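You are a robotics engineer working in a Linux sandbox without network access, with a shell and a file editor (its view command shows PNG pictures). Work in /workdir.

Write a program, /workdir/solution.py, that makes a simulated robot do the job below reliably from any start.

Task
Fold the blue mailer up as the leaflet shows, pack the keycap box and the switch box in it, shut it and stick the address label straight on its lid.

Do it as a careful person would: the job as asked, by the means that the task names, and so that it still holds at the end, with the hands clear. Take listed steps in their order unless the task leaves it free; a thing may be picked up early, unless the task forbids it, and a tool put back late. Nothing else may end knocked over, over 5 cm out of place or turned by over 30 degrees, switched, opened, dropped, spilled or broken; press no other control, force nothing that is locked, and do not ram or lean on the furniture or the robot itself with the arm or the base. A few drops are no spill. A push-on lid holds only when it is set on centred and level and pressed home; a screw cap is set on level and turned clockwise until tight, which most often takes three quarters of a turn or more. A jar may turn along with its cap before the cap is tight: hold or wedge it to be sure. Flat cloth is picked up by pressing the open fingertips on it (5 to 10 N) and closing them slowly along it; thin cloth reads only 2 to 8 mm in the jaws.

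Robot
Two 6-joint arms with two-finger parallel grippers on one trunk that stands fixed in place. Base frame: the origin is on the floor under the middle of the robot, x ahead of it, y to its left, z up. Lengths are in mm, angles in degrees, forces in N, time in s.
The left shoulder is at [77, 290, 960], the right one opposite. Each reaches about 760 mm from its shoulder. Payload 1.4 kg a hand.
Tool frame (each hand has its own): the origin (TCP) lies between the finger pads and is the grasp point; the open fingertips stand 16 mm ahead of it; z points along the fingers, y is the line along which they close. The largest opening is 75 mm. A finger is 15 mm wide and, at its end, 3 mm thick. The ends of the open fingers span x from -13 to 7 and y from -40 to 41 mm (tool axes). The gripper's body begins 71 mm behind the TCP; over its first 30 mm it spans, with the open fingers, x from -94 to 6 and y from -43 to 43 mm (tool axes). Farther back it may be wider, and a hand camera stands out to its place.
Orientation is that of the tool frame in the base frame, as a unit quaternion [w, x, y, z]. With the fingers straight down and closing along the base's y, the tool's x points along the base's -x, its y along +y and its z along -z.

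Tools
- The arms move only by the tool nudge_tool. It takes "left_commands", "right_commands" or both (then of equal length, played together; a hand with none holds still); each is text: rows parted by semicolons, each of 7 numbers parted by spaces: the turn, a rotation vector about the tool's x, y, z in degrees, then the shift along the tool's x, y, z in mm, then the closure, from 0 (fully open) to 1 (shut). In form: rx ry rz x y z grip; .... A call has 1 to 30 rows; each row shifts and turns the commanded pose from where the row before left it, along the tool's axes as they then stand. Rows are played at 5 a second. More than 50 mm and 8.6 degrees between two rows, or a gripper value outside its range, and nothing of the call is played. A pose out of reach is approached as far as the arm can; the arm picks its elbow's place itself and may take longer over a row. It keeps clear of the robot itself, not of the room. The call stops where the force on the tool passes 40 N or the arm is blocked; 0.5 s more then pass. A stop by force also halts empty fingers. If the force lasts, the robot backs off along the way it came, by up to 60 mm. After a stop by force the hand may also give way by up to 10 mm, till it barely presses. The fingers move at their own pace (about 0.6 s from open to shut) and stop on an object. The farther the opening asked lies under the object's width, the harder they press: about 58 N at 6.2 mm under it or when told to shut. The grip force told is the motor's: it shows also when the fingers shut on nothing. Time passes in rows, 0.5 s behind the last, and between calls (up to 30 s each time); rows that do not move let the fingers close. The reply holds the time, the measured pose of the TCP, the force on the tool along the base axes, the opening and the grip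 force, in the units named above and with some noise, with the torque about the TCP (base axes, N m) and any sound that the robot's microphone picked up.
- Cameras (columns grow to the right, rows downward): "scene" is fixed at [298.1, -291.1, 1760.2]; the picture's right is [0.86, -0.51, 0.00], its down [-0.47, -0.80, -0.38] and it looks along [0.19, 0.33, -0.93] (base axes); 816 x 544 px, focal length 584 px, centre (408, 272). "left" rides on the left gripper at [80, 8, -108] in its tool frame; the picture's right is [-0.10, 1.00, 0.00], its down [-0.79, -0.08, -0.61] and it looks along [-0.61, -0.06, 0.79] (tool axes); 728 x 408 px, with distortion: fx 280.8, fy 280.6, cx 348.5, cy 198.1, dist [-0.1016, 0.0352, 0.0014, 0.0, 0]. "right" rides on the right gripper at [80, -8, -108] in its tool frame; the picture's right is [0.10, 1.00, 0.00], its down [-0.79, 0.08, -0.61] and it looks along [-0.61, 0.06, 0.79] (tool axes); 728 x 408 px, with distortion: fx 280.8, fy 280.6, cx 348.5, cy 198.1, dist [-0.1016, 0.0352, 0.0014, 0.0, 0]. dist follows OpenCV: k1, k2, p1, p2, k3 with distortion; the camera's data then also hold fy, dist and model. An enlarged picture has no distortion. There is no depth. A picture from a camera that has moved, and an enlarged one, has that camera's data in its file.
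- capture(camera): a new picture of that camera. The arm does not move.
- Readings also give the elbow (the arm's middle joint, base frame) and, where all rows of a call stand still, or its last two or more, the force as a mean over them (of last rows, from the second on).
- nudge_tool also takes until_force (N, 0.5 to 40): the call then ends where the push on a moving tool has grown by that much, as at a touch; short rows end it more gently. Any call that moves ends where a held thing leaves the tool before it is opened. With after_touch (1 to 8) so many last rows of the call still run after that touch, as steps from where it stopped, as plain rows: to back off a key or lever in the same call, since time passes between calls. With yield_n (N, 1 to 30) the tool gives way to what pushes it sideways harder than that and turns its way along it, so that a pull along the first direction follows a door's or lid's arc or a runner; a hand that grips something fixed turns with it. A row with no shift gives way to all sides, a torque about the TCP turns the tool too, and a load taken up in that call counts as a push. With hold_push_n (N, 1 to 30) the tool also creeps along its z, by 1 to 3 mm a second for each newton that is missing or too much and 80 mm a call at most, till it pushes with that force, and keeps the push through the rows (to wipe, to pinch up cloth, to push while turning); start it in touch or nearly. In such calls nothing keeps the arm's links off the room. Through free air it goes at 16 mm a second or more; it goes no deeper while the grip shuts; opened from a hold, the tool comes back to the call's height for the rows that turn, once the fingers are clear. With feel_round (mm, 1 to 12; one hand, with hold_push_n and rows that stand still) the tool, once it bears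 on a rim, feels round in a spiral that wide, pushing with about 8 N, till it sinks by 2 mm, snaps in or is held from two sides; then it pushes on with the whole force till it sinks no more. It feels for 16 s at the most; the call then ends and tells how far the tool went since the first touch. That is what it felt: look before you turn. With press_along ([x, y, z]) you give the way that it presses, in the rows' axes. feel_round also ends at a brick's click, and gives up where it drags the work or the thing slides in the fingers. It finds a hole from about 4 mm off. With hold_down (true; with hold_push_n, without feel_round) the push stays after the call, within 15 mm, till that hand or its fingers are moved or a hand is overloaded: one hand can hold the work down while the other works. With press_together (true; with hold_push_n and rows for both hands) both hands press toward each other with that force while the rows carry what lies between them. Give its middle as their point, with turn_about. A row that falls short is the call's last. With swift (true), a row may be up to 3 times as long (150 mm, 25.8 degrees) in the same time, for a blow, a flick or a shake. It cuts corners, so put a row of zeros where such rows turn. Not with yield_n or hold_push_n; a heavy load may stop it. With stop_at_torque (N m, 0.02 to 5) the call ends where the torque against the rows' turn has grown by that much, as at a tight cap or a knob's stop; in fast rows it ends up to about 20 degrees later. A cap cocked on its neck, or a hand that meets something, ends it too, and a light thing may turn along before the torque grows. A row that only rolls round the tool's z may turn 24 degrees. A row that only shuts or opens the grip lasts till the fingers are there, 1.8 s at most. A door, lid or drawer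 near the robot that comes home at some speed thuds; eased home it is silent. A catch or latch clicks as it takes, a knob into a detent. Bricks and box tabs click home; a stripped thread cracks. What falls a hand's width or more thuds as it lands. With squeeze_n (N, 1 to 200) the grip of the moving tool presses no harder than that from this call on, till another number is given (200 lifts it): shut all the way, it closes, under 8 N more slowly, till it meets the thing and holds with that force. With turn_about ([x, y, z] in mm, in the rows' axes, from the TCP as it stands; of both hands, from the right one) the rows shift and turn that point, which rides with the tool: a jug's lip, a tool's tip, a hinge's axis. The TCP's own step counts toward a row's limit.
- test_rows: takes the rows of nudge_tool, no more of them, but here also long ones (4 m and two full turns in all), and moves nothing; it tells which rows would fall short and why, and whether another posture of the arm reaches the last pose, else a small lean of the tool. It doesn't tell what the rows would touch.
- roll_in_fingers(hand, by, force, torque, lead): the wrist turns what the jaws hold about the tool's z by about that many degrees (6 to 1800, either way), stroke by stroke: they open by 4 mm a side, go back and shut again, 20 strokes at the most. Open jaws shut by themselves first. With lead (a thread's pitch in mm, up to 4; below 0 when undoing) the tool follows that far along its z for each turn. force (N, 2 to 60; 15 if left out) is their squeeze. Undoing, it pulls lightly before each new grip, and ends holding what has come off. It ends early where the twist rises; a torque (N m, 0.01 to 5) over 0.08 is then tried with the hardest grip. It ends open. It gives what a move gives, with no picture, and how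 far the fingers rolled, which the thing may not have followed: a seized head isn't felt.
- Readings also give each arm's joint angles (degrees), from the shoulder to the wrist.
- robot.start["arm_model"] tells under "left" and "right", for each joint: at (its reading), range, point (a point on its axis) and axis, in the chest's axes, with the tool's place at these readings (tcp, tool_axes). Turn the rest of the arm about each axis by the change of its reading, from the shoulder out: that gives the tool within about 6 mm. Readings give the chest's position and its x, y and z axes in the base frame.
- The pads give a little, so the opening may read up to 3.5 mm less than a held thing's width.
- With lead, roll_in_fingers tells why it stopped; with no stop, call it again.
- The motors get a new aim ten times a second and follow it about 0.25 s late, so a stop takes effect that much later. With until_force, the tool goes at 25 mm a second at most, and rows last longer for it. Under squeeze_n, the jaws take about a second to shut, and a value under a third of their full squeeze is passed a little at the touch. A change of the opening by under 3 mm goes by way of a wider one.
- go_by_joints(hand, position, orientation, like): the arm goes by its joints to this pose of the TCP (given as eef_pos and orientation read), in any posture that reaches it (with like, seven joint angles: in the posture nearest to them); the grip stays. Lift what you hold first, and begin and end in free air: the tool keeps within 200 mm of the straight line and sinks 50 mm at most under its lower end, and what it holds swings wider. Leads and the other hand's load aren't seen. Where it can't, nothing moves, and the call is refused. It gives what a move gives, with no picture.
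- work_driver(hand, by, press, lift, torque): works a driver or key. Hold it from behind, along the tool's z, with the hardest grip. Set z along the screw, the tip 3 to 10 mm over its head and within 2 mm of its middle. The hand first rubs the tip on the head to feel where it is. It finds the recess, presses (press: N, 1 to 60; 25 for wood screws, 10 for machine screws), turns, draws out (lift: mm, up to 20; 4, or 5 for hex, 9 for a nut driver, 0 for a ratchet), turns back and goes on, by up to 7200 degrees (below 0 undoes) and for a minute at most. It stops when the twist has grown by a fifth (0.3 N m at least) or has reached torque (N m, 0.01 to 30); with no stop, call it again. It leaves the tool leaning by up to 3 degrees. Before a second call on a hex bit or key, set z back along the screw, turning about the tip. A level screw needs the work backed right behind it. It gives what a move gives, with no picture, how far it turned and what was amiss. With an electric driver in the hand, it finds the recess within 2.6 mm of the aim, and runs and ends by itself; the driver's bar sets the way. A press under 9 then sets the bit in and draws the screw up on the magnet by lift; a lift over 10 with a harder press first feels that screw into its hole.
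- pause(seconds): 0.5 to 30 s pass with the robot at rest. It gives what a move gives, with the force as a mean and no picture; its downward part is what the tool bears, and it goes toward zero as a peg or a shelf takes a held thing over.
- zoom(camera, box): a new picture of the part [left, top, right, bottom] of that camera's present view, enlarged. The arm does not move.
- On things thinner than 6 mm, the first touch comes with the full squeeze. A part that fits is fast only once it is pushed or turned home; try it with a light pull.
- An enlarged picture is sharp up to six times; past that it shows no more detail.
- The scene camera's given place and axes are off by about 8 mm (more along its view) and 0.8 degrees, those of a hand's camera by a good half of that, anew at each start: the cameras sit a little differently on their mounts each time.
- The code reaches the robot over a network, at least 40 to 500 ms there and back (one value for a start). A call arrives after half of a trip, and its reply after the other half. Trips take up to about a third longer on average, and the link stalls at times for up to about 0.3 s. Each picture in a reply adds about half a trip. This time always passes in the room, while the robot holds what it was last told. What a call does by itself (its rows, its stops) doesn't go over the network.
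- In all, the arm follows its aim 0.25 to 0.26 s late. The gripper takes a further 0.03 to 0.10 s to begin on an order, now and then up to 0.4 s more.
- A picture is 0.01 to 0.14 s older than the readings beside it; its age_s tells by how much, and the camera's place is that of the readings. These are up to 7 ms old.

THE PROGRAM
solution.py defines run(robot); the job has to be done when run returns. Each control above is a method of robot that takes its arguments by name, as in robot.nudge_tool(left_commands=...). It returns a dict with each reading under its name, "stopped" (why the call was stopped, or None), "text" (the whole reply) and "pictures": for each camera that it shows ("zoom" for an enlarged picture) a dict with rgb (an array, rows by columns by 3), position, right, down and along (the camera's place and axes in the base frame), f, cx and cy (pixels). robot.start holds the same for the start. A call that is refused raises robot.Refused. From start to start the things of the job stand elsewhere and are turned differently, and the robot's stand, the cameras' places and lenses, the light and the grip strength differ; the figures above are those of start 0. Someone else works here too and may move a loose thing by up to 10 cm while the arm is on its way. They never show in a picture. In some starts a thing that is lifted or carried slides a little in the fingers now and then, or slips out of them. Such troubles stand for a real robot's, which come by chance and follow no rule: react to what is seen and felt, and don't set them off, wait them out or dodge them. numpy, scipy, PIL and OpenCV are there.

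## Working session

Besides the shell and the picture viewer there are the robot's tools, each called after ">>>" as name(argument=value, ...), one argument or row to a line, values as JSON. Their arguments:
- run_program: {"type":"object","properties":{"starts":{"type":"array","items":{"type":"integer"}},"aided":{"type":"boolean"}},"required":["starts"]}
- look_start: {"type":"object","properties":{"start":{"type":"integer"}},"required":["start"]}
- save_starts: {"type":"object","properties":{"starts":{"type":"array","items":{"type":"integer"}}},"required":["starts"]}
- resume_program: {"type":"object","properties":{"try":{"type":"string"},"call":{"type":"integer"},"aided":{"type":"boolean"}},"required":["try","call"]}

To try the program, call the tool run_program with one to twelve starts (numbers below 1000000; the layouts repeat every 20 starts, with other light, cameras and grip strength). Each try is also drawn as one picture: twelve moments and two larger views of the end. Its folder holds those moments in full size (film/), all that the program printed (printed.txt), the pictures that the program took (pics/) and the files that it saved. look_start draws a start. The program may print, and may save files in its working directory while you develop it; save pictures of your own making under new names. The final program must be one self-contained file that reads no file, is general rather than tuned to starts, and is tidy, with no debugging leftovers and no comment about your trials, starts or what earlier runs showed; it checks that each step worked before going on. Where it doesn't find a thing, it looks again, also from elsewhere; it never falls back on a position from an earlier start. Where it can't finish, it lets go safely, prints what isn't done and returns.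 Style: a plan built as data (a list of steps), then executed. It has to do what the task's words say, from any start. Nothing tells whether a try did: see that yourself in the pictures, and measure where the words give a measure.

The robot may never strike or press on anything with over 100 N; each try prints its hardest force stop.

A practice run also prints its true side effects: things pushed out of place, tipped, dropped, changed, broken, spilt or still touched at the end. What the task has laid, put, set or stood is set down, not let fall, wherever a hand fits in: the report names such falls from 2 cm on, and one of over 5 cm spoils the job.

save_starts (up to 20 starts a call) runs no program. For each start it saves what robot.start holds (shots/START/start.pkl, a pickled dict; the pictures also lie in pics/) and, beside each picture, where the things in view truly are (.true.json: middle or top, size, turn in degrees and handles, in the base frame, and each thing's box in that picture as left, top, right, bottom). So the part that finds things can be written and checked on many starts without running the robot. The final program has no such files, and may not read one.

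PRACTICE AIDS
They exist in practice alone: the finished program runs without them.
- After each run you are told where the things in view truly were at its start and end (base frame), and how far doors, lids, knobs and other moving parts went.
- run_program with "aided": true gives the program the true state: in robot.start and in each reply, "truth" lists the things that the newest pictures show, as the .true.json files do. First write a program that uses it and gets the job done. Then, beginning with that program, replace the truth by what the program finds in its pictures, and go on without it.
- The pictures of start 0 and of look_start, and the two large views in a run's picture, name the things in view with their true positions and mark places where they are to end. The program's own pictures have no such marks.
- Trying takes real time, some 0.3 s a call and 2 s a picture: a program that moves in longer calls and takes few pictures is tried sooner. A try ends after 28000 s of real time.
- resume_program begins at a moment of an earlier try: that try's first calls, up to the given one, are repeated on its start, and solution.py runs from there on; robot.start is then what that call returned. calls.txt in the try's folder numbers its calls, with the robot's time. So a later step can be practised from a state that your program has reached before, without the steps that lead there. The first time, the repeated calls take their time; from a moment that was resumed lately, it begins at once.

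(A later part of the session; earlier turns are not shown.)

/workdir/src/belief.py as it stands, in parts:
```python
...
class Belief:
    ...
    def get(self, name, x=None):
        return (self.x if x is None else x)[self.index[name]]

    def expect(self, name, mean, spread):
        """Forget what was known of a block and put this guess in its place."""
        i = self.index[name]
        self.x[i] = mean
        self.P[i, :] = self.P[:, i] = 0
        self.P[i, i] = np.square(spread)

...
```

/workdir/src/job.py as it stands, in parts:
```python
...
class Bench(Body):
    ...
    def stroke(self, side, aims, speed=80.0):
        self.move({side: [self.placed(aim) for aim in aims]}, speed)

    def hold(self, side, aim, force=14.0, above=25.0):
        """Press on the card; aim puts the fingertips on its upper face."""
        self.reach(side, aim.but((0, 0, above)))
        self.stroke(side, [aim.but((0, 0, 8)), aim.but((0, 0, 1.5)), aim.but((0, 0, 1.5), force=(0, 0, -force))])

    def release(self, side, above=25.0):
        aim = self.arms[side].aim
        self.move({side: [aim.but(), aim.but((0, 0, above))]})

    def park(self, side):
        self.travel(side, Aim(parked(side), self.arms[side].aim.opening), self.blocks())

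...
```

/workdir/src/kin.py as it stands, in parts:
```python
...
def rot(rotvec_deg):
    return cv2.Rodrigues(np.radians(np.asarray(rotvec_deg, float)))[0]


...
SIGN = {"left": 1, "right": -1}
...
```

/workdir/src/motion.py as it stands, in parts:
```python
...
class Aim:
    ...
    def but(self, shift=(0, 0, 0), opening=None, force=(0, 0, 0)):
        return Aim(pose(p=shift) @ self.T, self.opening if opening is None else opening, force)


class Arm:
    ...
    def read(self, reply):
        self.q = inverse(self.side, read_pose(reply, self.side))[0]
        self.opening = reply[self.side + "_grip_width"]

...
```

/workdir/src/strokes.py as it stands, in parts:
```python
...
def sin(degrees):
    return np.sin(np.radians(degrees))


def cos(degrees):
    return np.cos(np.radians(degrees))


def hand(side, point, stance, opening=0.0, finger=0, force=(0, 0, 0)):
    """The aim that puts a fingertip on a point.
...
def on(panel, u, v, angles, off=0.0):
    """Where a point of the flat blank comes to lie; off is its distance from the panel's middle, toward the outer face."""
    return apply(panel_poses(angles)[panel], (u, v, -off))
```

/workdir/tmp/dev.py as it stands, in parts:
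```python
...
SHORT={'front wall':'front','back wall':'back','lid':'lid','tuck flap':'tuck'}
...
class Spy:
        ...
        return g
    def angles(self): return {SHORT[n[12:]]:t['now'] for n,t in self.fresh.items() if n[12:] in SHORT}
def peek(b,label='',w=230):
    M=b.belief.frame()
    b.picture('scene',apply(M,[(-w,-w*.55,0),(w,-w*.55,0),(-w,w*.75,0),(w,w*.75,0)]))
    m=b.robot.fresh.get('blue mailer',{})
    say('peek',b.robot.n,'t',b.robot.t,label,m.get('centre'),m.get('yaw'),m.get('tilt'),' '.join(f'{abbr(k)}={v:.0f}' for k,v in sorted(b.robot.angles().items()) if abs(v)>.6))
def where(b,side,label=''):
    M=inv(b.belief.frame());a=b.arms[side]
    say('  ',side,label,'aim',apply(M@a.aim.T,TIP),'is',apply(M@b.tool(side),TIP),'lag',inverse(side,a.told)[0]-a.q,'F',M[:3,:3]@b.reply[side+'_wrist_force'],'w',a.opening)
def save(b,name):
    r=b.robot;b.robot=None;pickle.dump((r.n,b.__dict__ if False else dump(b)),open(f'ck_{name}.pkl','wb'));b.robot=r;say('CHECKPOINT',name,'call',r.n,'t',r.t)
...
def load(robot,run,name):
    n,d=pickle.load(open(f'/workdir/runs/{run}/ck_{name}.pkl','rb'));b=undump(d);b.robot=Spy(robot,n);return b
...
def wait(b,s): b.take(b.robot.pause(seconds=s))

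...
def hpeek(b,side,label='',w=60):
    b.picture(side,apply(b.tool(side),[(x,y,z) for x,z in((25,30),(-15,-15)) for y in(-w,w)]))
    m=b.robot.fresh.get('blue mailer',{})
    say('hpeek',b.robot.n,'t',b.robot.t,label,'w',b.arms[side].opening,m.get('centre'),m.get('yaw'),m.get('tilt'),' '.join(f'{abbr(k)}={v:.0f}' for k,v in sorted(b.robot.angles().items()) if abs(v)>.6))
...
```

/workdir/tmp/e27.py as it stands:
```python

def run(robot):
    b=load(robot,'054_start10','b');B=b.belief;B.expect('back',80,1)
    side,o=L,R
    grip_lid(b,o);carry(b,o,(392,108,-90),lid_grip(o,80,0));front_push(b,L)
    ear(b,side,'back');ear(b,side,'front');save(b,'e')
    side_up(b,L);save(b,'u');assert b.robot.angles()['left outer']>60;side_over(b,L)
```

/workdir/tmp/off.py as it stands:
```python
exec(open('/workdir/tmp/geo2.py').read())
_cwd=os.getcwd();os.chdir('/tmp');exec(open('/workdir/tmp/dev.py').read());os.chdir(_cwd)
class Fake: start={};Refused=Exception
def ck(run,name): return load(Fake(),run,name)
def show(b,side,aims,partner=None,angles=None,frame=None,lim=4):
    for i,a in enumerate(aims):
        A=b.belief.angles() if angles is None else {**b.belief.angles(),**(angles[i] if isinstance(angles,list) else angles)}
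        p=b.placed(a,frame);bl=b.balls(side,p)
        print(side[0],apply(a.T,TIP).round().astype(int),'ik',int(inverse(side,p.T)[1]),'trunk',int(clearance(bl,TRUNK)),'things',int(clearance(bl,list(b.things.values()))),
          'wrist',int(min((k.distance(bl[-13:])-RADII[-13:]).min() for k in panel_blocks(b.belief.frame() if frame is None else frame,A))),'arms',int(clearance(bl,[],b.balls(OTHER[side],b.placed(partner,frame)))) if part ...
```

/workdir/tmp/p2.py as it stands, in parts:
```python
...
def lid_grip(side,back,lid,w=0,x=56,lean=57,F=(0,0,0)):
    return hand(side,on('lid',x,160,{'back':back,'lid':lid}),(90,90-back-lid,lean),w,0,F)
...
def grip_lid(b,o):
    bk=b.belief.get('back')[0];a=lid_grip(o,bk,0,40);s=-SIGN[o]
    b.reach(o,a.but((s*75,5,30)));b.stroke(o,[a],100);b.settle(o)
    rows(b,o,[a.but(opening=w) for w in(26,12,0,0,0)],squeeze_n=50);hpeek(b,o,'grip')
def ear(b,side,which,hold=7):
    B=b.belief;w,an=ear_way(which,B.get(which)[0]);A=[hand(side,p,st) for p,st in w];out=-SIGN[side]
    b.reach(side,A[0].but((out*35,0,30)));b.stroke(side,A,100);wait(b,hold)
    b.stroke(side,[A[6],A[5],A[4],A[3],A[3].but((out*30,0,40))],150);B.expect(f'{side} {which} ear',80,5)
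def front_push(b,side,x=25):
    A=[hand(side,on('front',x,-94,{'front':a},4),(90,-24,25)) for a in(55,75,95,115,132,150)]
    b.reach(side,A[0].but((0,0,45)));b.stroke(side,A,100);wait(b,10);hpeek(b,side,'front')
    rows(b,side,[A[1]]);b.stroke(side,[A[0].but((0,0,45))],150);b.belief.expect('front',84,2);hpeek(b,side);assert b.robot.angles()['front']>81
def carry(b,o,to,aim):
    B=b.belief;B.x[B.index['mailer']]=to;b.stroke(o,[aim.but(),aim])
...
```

>>> resume_program(
  try="054_start10",
  call=205,
  aided=true,
)

```text
start 10: the program crashed; ended at 399 s after 15 calls; force stops 0; side effects: post box lid is still touched; post box right dust is still touched; picture: runs/057_start10/film.png
truly, at the start (base frame, mm): blue mailer middle [302.0, 50.0, 741.0], turned -88.0 degrees; keycap box middle [575.0, 260.0, 748.0], turned -105.0 degrees; blue mailer inside top [306.0, 50.0, 743.0], turned -88.0 degrees; switch box middle [386.0, -183.0, 748.0], turned -41.0 degrees; address label middle [466.0, -133.0, 815.0], turned -86.0 degrees; blue mailer left back ear middle [377.0, 151.0, 741.0], turned to 0.0 degrees (shut 90.0, open 0.0); blue mailer left wall top middle [298.0, 191.0, 741.0], turned to -0.0 degrees (shut 90.0, open 0.0); blue mailer left outer wall middle [299.0, 159.0, 741.0], turned to -0.0 degrees (shut 90.0, open 0.0); blue mailer left inner wall middle [297.0, 222.0, 741.0], turned to -0.0 degrees (shut 90.0, open 0.0); blue mailer right inner wall middle [307.0, -121.0, 741.0], turned to -0.0 degrees (shut 90.0, open 0.0); blue mailer right wall top middle [306.0, -90.0, 741.0], turned to -0.0 degrees (shut 90.0, open 0.0); label feeder middle [509.0, -130.0, 777.0], turned -86.0 degrees; blue mailer left lid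 wing middle [456.0, 145.0, 741.0], turned to 0.0 degrees (shut 90.0, open 0.0); blue mailer right outer wall middle [305.0, -59.0, 741.0], turned to -0.0 degrees (shut 90.0, open 0.0); blue mailer right back ear middle [383.0, -46.0, 741.0], turned to 0.0 degrees (shut 90.0, open 0.0); blue mailer left front ear middle [222.0, 147.0, 741.0], turned to -0.0 degrees (shut 90.0, open 0.0)
truly, at the end (base frame, mm): blue mailer middle [400.0, 107.0, 742.0], turned -91.0 degrees; keycap box middle [575.0, 260.0, 748.0], turned -105.0 degrees; blue mailer inside top [404.0, 107.0, 744.0], turned -91.0 degrees; switch box middle [386.0, -183.0, 748.0], turned -41.0 degrees; address label middle [466.0, -133.0, 815.0], turned -86.0 degrees; blue mailer right lid wing middle [463.0, 16.0, 848.0], turned to 0.3 degrees (shut 90.0, open 0.0); blue mailer lid middle [466.0, 106.0, 847.0], turned to -1.4 degrees (shut 90.0, open 0.0); blue mailer front wall middle [343.0, 109.0, 769.0], turned to 75.1 degrees (shut 90.0, open 0.0); blue mailer tuck flap middle [468.0, 106.0, 920.0], turned to 20.2 degrees (shut 90.0, open 0.0); blue mailer right back ear middle [452.0, 7.0, 770.0], turned to -0.9 degrees (shut 90.0, open 0.0); blue mailer left front ear middle [346.0, 207.0, 768.0], turned to 0.2 degrees (shut 90.0, open 0.0); blue mailer back wall middle [455.0, 106.0, 770.0], turned to 82.7 degrees (shut 90.0, open 0.0); blue mailer right outer wall middle [398.0, -2.0, 743.0], turned to 0.0 degrees (shut 90.0, open 0.0); blue mailer right front ear middle [341.0, 10.0, 769.0], turned to 0.4 degrees (shut 90.0, open 0.0); blue mailer right wall top middle [397.0, -34.0, 743.0], turned to 1.3 degrees (shut 90.0, open 0.0); blue mailer left outer wall middle [403.0, 216.0,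 742.0], turned to 0.4 degrees (shut 90.0, open 0.0)
truly, parts that move: blue mailer left back ear turns from 90 (shut) to 0 (open) degrees: 0 at the start, -0.9 to 0 on the way, -0.9 at the end; blue mailer left wall top turns from 90 (shut) to 0 (open) degrees: -0 at the start, -0 to -0 on the way, -0 at the end; blue mailer left outer wall turns from 90 (shut) to 0 (open) degrees: -0 at the start, -0 to 0.4 on the way, 0.4 at the end; blue mailer left inner wall turns from 90 (shut) to 0 (open) degrees: -0 at the start, -0 to -0 on the way, -0 at the end; blue mailer right inner wall turns from 90 (shut) to 0 (open) degrees: -0 at the start, -0 to -0 on the way, -0 at the end; blue mailer right wall top turns from 90 (shut) to 0 (open) degrees: -0 at the start, -0 to 1.3 on the way, 1.3 at the end; blue mailer left lid wing turns from 90 (shut) to 0 (open) degrees: 0 at the start, 0 to 0.7 on the way, 0.7 at the end; blue mailer right outer wall turns from 90 (shut) to 0 (open) degrees: -0 at the start, -0 to -0 on the way, 0 at the end
Traceback (most recent call last):
  File "solution.py", line 1027, in run
    grip_lid(b,o);carry(b,o,(392,108,-90),lid_grip(o,80,0));front_push(b,L)
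                                                            ~~~~~~~~~~^^^^^
  File "solution.py", line 1006, in front_push
    rows(b,side,[A[1]]);b.stroke(side,[A[0].but((0,0,45))],150);b.belief.expect('front',84,2);hpeek(b,side);assert b.robot.angles()['front']>81
                                                                                                                   ^^^^^^^^^^^^^^^^^^^^^^^^^^^^
AssertionError
```

```bash
cd /workdir && ./last 4 4 480
```

```text
runs/057_start10
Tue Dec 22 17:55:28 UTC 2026
hpeek 212 t 376.3 grip w 2.2 [372.0, 88.0, 742.0] -91.0 0 back=80 front=75 LW=1 RBE=-1 RT=1 RW=1 tuck=20
hpeek 217 t 395.1 front w 0.0 [407.0, 108.0, 742.0] -92.0 0 back=87 front=94 LBE=-1 lid=-5 RBE=-1 tuck=20
hpeek 220 t 398.0  w 0.0 [400.0, 107.0, 742.0] -91.0 0 back=83 front=75 lid=-1 RBE=-1 RT=1 tuck=20
```

```bash
cd /workdir && python3 - <<'EOF'
s=open('tmp/p2.py').read()
s=s.replace("(90,-24,25)) for a in(55,75,95,115,132,150)]","(90,-24,25),force=np.array([0,sin(a),cos(a)])*(2*(a>80)+(a>140))) for a in(55,75,95,115,132,146)]")
open('tmp/p2.py','w').write(s)
s=open('tmp/e27.py').read()
s=s.replace("    grip_lid(b,o);","    b.hold(R,hand(R,(55,14,1.5),(90,0,36)),12,62);front_push(b,L,15);b.release(R,62);b.park(L);save(b,'f')\n    grip_lid(b,o);").replace(";front_push(b,L)\n","\n")
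open('tmp/e27.py','w').write(s)
EOF
cat > tmp/t.py <<'EOF'
exec(open('/workdir/tmp/off.py').read());exec(open('/workdir/tmp/p2.py').read())
b=ck('054_start10','b');B=b.belief
for k,v in dict(back=80,front=84,tuck=20,lid=0).items(): B.expect(k,v,1)
H=hand(R,(55,14,1.5),(90,0,36));show(b,R,[H],lim=9,angles={'front':140})
show(b,L,[hand(L,on('front',15,-94,{'front':a},4),(90,-24,25)) for a in(55,150)],H,[{'front':75},{'front':140}])
EOF
python3 tmp/t.py; ./mk tmp/p1.py tmp/p2.py tmp/e27.py
```

```text
r [55 14  2] ik 61 trunk 166 things 19 wrist -8 arms  floor:-2.2f-1d10 front:6.7f1d46 lid:5.7body RFE:5.8f1d60 RBE:7.8body RW:3.6body table:-0.3f-1d10
l [-15 -79  33] ik 19 trunk 41 things 215 wrist 93 arms 48 
l [-15 -15  25] ik 31 trunk 80 things 168 wrist 80 arms -7 front:-2.5f1d10
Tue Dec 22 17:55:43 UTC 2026
```

>>> resume_program(
  try="054_start10",
  call=205,
  aided=true,
)

```text
start 10: the program ran to its end; ended at 468 s after 43 calls; force stops 0; side effects: post box lid is still touched; post box right dust is still touched; picture: runs/058_start10/film.png
truly, at the start (base frame, mm): blue mailer middle [302.0, 50.0, 741.0], turned -88.0 degrees; keycap box middle [575.0, 260.0, 748.0], turned -105.0 degrees; blue mailer inside top [306.0, 50.0, 743.0], turned -88.0 degrees; switch box middle [386.0, -183.0, 748.0], turned -41.0 degrees; address label middle [466.0, -133.0, 815.0], turned -86.0 degrees; blue mailer left back ear middle [377.0, 151.0, 741.0], turned to 0.0 degrees (shut 90.0, open 0.0); blue mailer left wall top middle [298.0, 191.0, 741.0], turned to -0.0 degrees (shut 90.0, open 0.0); blue mailer left outer wall middle [299.0, 159.0, 741.0], turned to -0.0 degrees (shut 90.0, open 0.0); blue mailer left inner wall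 middle [297.0, 222.0, 741.0], turned to -0.0 degrees (shut 90.0, open 0.0); blue mailer right inner wall middle [307.0, -121.0, 741.0], turned to -0.0 degrees (shut 90.0, open 0.0); blue mailer right wall top middle [306.0, -90.0, 741.0], turned to -0.0 degrees (shut 90.0, open 0.0); label feeder middle [509.0, -130.0, 777.0], turned -86.0 degrees; blue mailer left lid wing middle [456.0, 145.0, 741.0], turned to 0.0 degrees (shut 90.0, open 0.0); blue mailer right outer wall middle [305.0, -59.0, 741.0], turned to -0.0 degrees (shut 90.0, open 0.0); blue mailer right back ear middle [383.0, -46.0, 741.0], turned to 0.0 degrees (shut 90.0, open 0.0); blue mailer left front ear middle [222.0, 147.0, 741.0], turned to -0.0 degrees (shut 90.0, open 0.0)
truly, at the end (base frame, mm): blue mailer middle [387.0, 109.0, 742.0], turned -90.0 degrees; keycap box middle [575.0, 260.0, 748.0], turned -105.0 degrees; blue mailer inside top [391.0, 109.0, 743.0], turned -90.0 degrees; switch box middle [386.0, -183.0, 748.0], turned -41.0 degrees; address label middle [466.0, -133.0, 815.0], turned -86.0 degrees; blue mailer right lid wing middle [447.0, 19.0, 847.0], turned to 0.1 degrees (shut 90.0, open 0.0); blue mailer left inner wall middle [386.0, 201.0, 806.0], turned to 67.1 degrees (shut 90.0, open 0.0); blue mailer left front ear middle [351.0, 189.0, 773.0], turned to 79.5 degrees (shut 90.0, open 0.0); blue mailer left wall top middle [386.0, 225.0, 790.0], turned to 33.0 degrees (shut 90.0, open 0.0); blue mailer lid middle [447.0, 108.0, 847.0], turned to 0.6 degrees (shut 90.0, open 0.0); blue mailer left outer wall middle [386.0, 207.0, 764.0], turned to 51.4 degrees (shut 90.0, open 0.0); blue mailer tuck flap middle [446.0, 108.0, 920.0], turned to 16.0 degrees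 (shut 90.0, open 0.0); blue mailer left back ear middle [418.0, 185.0, 771.0], turned to 90.0 degrees (shut 90.0, open 0.0); blue mailer left lid wing middle [447.0, 198.0, 847.0], turned to -1.2 degrees (shut 90.0, open 0.0); blue mailer right back ear middle [440.0, 10.0, 768.0], turned to -0.8 degrees (shut 90.0, open 0.0); blue mailer front wall middle [330.0, 109.0, 769.0], turned to 77.4 degrees (shut 90.0, open 0.0)
truly, parts that move: blue mailer left back ear turns from 90 (shut) to 0 (open) degrees: 0 at the start, -0.9 to 156.9 on the way, 90 at the end; blue mailer left wall top turns from 90 (shut) to 0 (open) degrees: -0 at the start, -0 to 61.8 on the way, 33 at the end; blue mailer left outer wall turns from 90 (shut) to 0 (open) degrees: -0 at the start, -0 to 90.4 on the way, 51.4 at the end; blue mailer left inner wall turns from 90 (shut) to 0 (open) degrees: -0 at the start, -0 to 120.5 on the way, 67.1 at the end; blue mailer right inner wall turns from 90 (shut) to 0 (open) degrees: -0 at the start, -0 to -0 on the way, -0 at the end; blue mailer right wall top turns from 90 (shut) to 0 (open) degrees: -0 at the start, -0 to 1.3 on the way, 1.2 at the end; blue mailer left lid wing turns from 90 (shut) to 0 (open) degrees: 0 at the start, -6.9 to 0.7 on the way, -1.2 at the end; blue mailer right outer wall turns from 90 (shut) to 0 (open) degrees: -0 at the start, -0 to 2.7 on the way, 2.7 at the end
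```

```bash
cd /workdir && ./last 4 4 480
```

```text
runs/058_start10
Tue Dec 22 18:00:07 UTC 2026
hpeek 211 t 387.9 front w 0.2 [373.0, 89.0, 741.0] -91.0 0 back=80 front=139 LFE=-9 lid=1 RBE=-1 RFE=-9 RT=1 RW=1
hpeek 214 t 390.7  w 0.2 [373.0, 89.0, 741.0] -91.0 0 back=80 front=83 lid=1 RBE=-1 RT=1 RW=1
CHECKPOINT f call 216 t 395.9
hpeek 220 t 402.8 grip w 2.3 [373.0, 89.0, 742.0] -91.0 0 back=79 front=83 LW=1 lid=1 RBE=-1 RT=1 RW=1 tuck=20
CHECKPOINT e call 229 t 436.8
hpeek 233 t 442.0 under w 0.2 [385.0, 107.0, 763.0] -90.0 10 back=78 LBE=90 LFE=80 LI=1 LO=3 LT=1 lid=2 RBE=-1 RO=3 tuck=20
hpeek 236 t 447.4 up w 0.2 [386.0, 106.0, 742.0] -90.0 0 back=78 LBE=90 LFE=83 LI=6 LO=71 LT=7 LW=1 lid=1 RBE=-1 RW=1 tuck=20
CHECKPOINT u call 237 t 450.4
hpeek 239 t 454.2 100 w 47.4 [391.0, 104.0, 741.0] -91.0 0 front=76 LBE=91 LFE=93 LI=41 LO=90 LT=50 LW=-1 lid=10 RBE=-1 tuck=18
hpeek 241 t 457.4 170 w 17.5 [392.0, 104.0, 741.0] -90.0 0 back=91 front=76 LBE=90 LFE=92 LI=101 LO=90 LT=61 LW=-2 lid=8 tuck=16
hpeek 243 t 459.5 ('squeezed', 20) w 10.4 [392.0, 104.0, 741.0] -90.0 0 front=76 LBE=90 LFE=90 LI=118 LO=90 LT=60 LW=-2 lid=8 RBE=-1 tuck=16
hpeek 245 t 461.7 ('squeezed', 50) w 8.7 [392.0, 104.0, 741.0] -90.0 0 front=77 LBE=90 LFE=90 LI=120 LO=90 LT=58 LW=-2 lid=8 RBE=-1 tuck=16
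hpeek 248 t 466.9 let go w 29.7 [386.0, 109.0, 742.0] -90.0 0 front=77 LBE=90 LFE=80 LI=67 LO=51 LT=33 LW=-1 RBE=-1 tuck=16

CHECKPOINT sl call 248 t 466.9
```

```bash
cd /workdir && python3 - <<'EOF'
s=open('tmp/dev.py').read()
s=s.replace("    def angles(self): return {SHORT[n[12:]]:t['now'] for n,t in self.fresh.items() if n[12:] in SHORT}","""    def angles(self):
        A={SHORT[n[12:]]:t['now'] for n,t in self.fresh.items() if n[12:] in SHORT};m=self.fresh.get('blue mailer')
        for n,t in self.fresh.items():
            if n.endswith(' ear') and m and n.split()[3] not in A:
                s,w=n.split()[2:4];v=rot((0,0,-m['yaw']))@t['axis']*SIGN[s]*(1 if w=='back' else -1);A[w]=np.degrees(np.arctan2(v[2],v[1]*(1 if w=='back' else -1)))
        return A""")
open('tmp/dev.py','w').write(s)
s=open('tmp/p2.py').read()
s=s.replace("(2*(a>80)+(a>140))) for a in(55,75,95,115,132,146)]","(2*(a>80)+2.5*(a>140))) for a in(55,75,95,115,135,155)]").replace("top=147","top=143")
s=s.replace("B.expect(f'{side} {which} ear',80,5)","B.expect(f'{side} {which} ear',80,5);hpeek(b,side,'off')").replace("b.stroke(side,A,100);wait(b,hold)","b.stroke(side,A,100);wait(b,hold);hpeek(b,side,which)").replace("hold=7","hold=5").replace("wait(b,10)","wait(b,6)")
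s+='''
def back_push(b,side):
    P=lambda a,l,f:lid_grip(side,a,l,F=np.array([0,-sin(a),cos(a)])*f)
    b.stroke(side,[P(95,3,1.6),P(115,0,1.6),P(135,-3,2),P(155,-9,3)],100);wait(b,6);hpeek(b,side,'back');where(b,side)
    b.stroke(side,[P(135,-3,1),P(110,0,1),P(88,0,0)],350);b.belief.expect('back',88,2)
    a=P(88,0,0).but(opening=40);b.stroke(side,[a,a.but((-SIGN[side]*75,0,30),40)],150);hpeek(b,side,'free')
'''
open('tmp/p2.py','w').write(s)
EOF
cat > tmp/e27.py <<'EOF'

def run(robot):
    b=load(robot,'054_start10','b');B=b.belief;B.expect('back',80,1)
    side,o=L,R
    b.hold(R,hand(R,(124,-15,2.5),(0,32,25)),12,62);front_push(b,L,15);grip_lid(b,L);back_push(b,L);b.release(R,62);save(b,'f')
    b.stroke(L,[lid_grip(L,88,0).but((-95,0,30),0)])
    grip_lid(b,o);carry(b,o,(392,108,-90),lid_grip(o,88,0))
    ear(b,side,'back');ear(b,side,'front');save(b,'e')
EOF
cat > tmp/t.py <<'EOF'
exec(open('/workdir/tmp/off.py').read());exec(open('/workdir/tmp/p2.py').read())
b=ck('054_start10','b');B=b.belief
for k,v in dict(back=80,front=88,tuck=0,lid=0).items(): B.expect(k,v,1)
H=hand(R,(124,-15,2.5),(0,32,25));show(b,R,[H]*3,lim=9,angles=[{'front':155},{'back':155,'lid':-9},{'back':120}])
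S=[(55,0),(80,0),(115,0),(155,-9)];show(b,L,[lid_grip(L,*s,3) for s in S],H,[dict(back=a,lid=l) for a,l in S],lim=9)
EOF
python3 tmp/t.py; ./mk tmp/p1.py tmp/p2.py tmp/e27.py
```

```text
r [124 -15   2] ik 37 trunk 51 things 15 wrist 86 arms  RFE:0.6f1d28 RO:-1.7f-1d10 RT:7.2f-1d28 table:0.9f-1d10
r [124 -15   2] ik 37 trunk 51 things 15 wrist 70 arms  RO:-1.7f-1d10 RT:7.2f-1d28 table:0.9f-1d10
r [124 -15   2] ik 37 trunk 51 things 15 wrist 50 arms  RO:-1.7f-1d10 RT:7.2f-1d28 table:0.9f-1d10
l [-56 113  90] ik -25 trunk 205 things 74 wrist 35 arms 201 lid:0.0f1d28 tuck:0.0f1d46 LW:0.0f-1d60
l [-56  70 108] ik 30 trunk 252 things 105 wrist 44 arms 192 lid:0.0f1d28 tuck:0.0f1d46 LW:0.0f-1d60
l [-56   4  99] ik 31 trunk 127 things 150 wrist 44 arms 176 lid:0.0f1d28 tuck:0.0f1d46 LW:0.0f-1d60
l [-56 -45  53] ik -17 trunk -46 things 180 wrist 44 arms 172 front:-3.4f-1d28 lid:0.0f-1d10 tuck:0.0f-1d46 LFE:-0.9f-1d28 LW:0.0f-1d60
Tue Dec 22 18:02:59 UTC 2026
```

```bash
cd /workdir && ls && ls tmp | head -100 && wc -l src/*.py && cat mk last
```

```text
__pycache__
last
mk
pics
runs
shots
solution.py
src
start0
tmp
a.png
a10.py
a11.py
a2.py
a3.py
a4.py
a5.py
a6.py
a7.py
a8.py
a9.py
b.png
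cal.pkl
dev.py
e1.py
e10.py
e11.py
e12.py
e13.py
e14.py
e15.py
e16.py
e17.py
e18.py
e19.py
e2.py
e20.py
e21.py
e22.py
e23.py
e24.py
e25.py
e26.py
e27.py
e3.py
e4.py
e5.py
e6.py
e7.py
e8.py
e9.py
g1.py
g2.py
geo.py
geo2.py
kin.py
lib.py
m0.png
m1.png
m2.png
m3.png
m4.png
mont.py
off.py
p1.py
p2.py
rect.png
rect.py
t.py
  124 src/belief.py
   48 src/find.py
   45 src/job.py
  112 src/kin.py
   67 src/model.py
  206 src/motion.py
   84 src/room.py
   29 src/strokes.py
  133 src/vision.py
  848 total
#!/bin/bash
cd /workdir; (for f in $(cat src/ORDER); do cat src/$f; done; cat tmp/dev.py "$@") > solution.py; python3 -m py_compile solution.py; date
#!/bin/bash
# show log of newest run, montage of pics whose number >= $1 into tmp/a.png
cd /workdir; d=$(ls -d runs/* | tail -1); echo $d; date; cat $d/log.txt | cut -c1-220
fs=$(ls $d/pics/*.png 2>/dev/null | grep -v "/000_" | tail -${1:-12}); [ -z "$fs" ] && fs=$d/film.png
python3 tmp/mont.py tmp/a.png ${2:-4} ${3:-400} $fs
```

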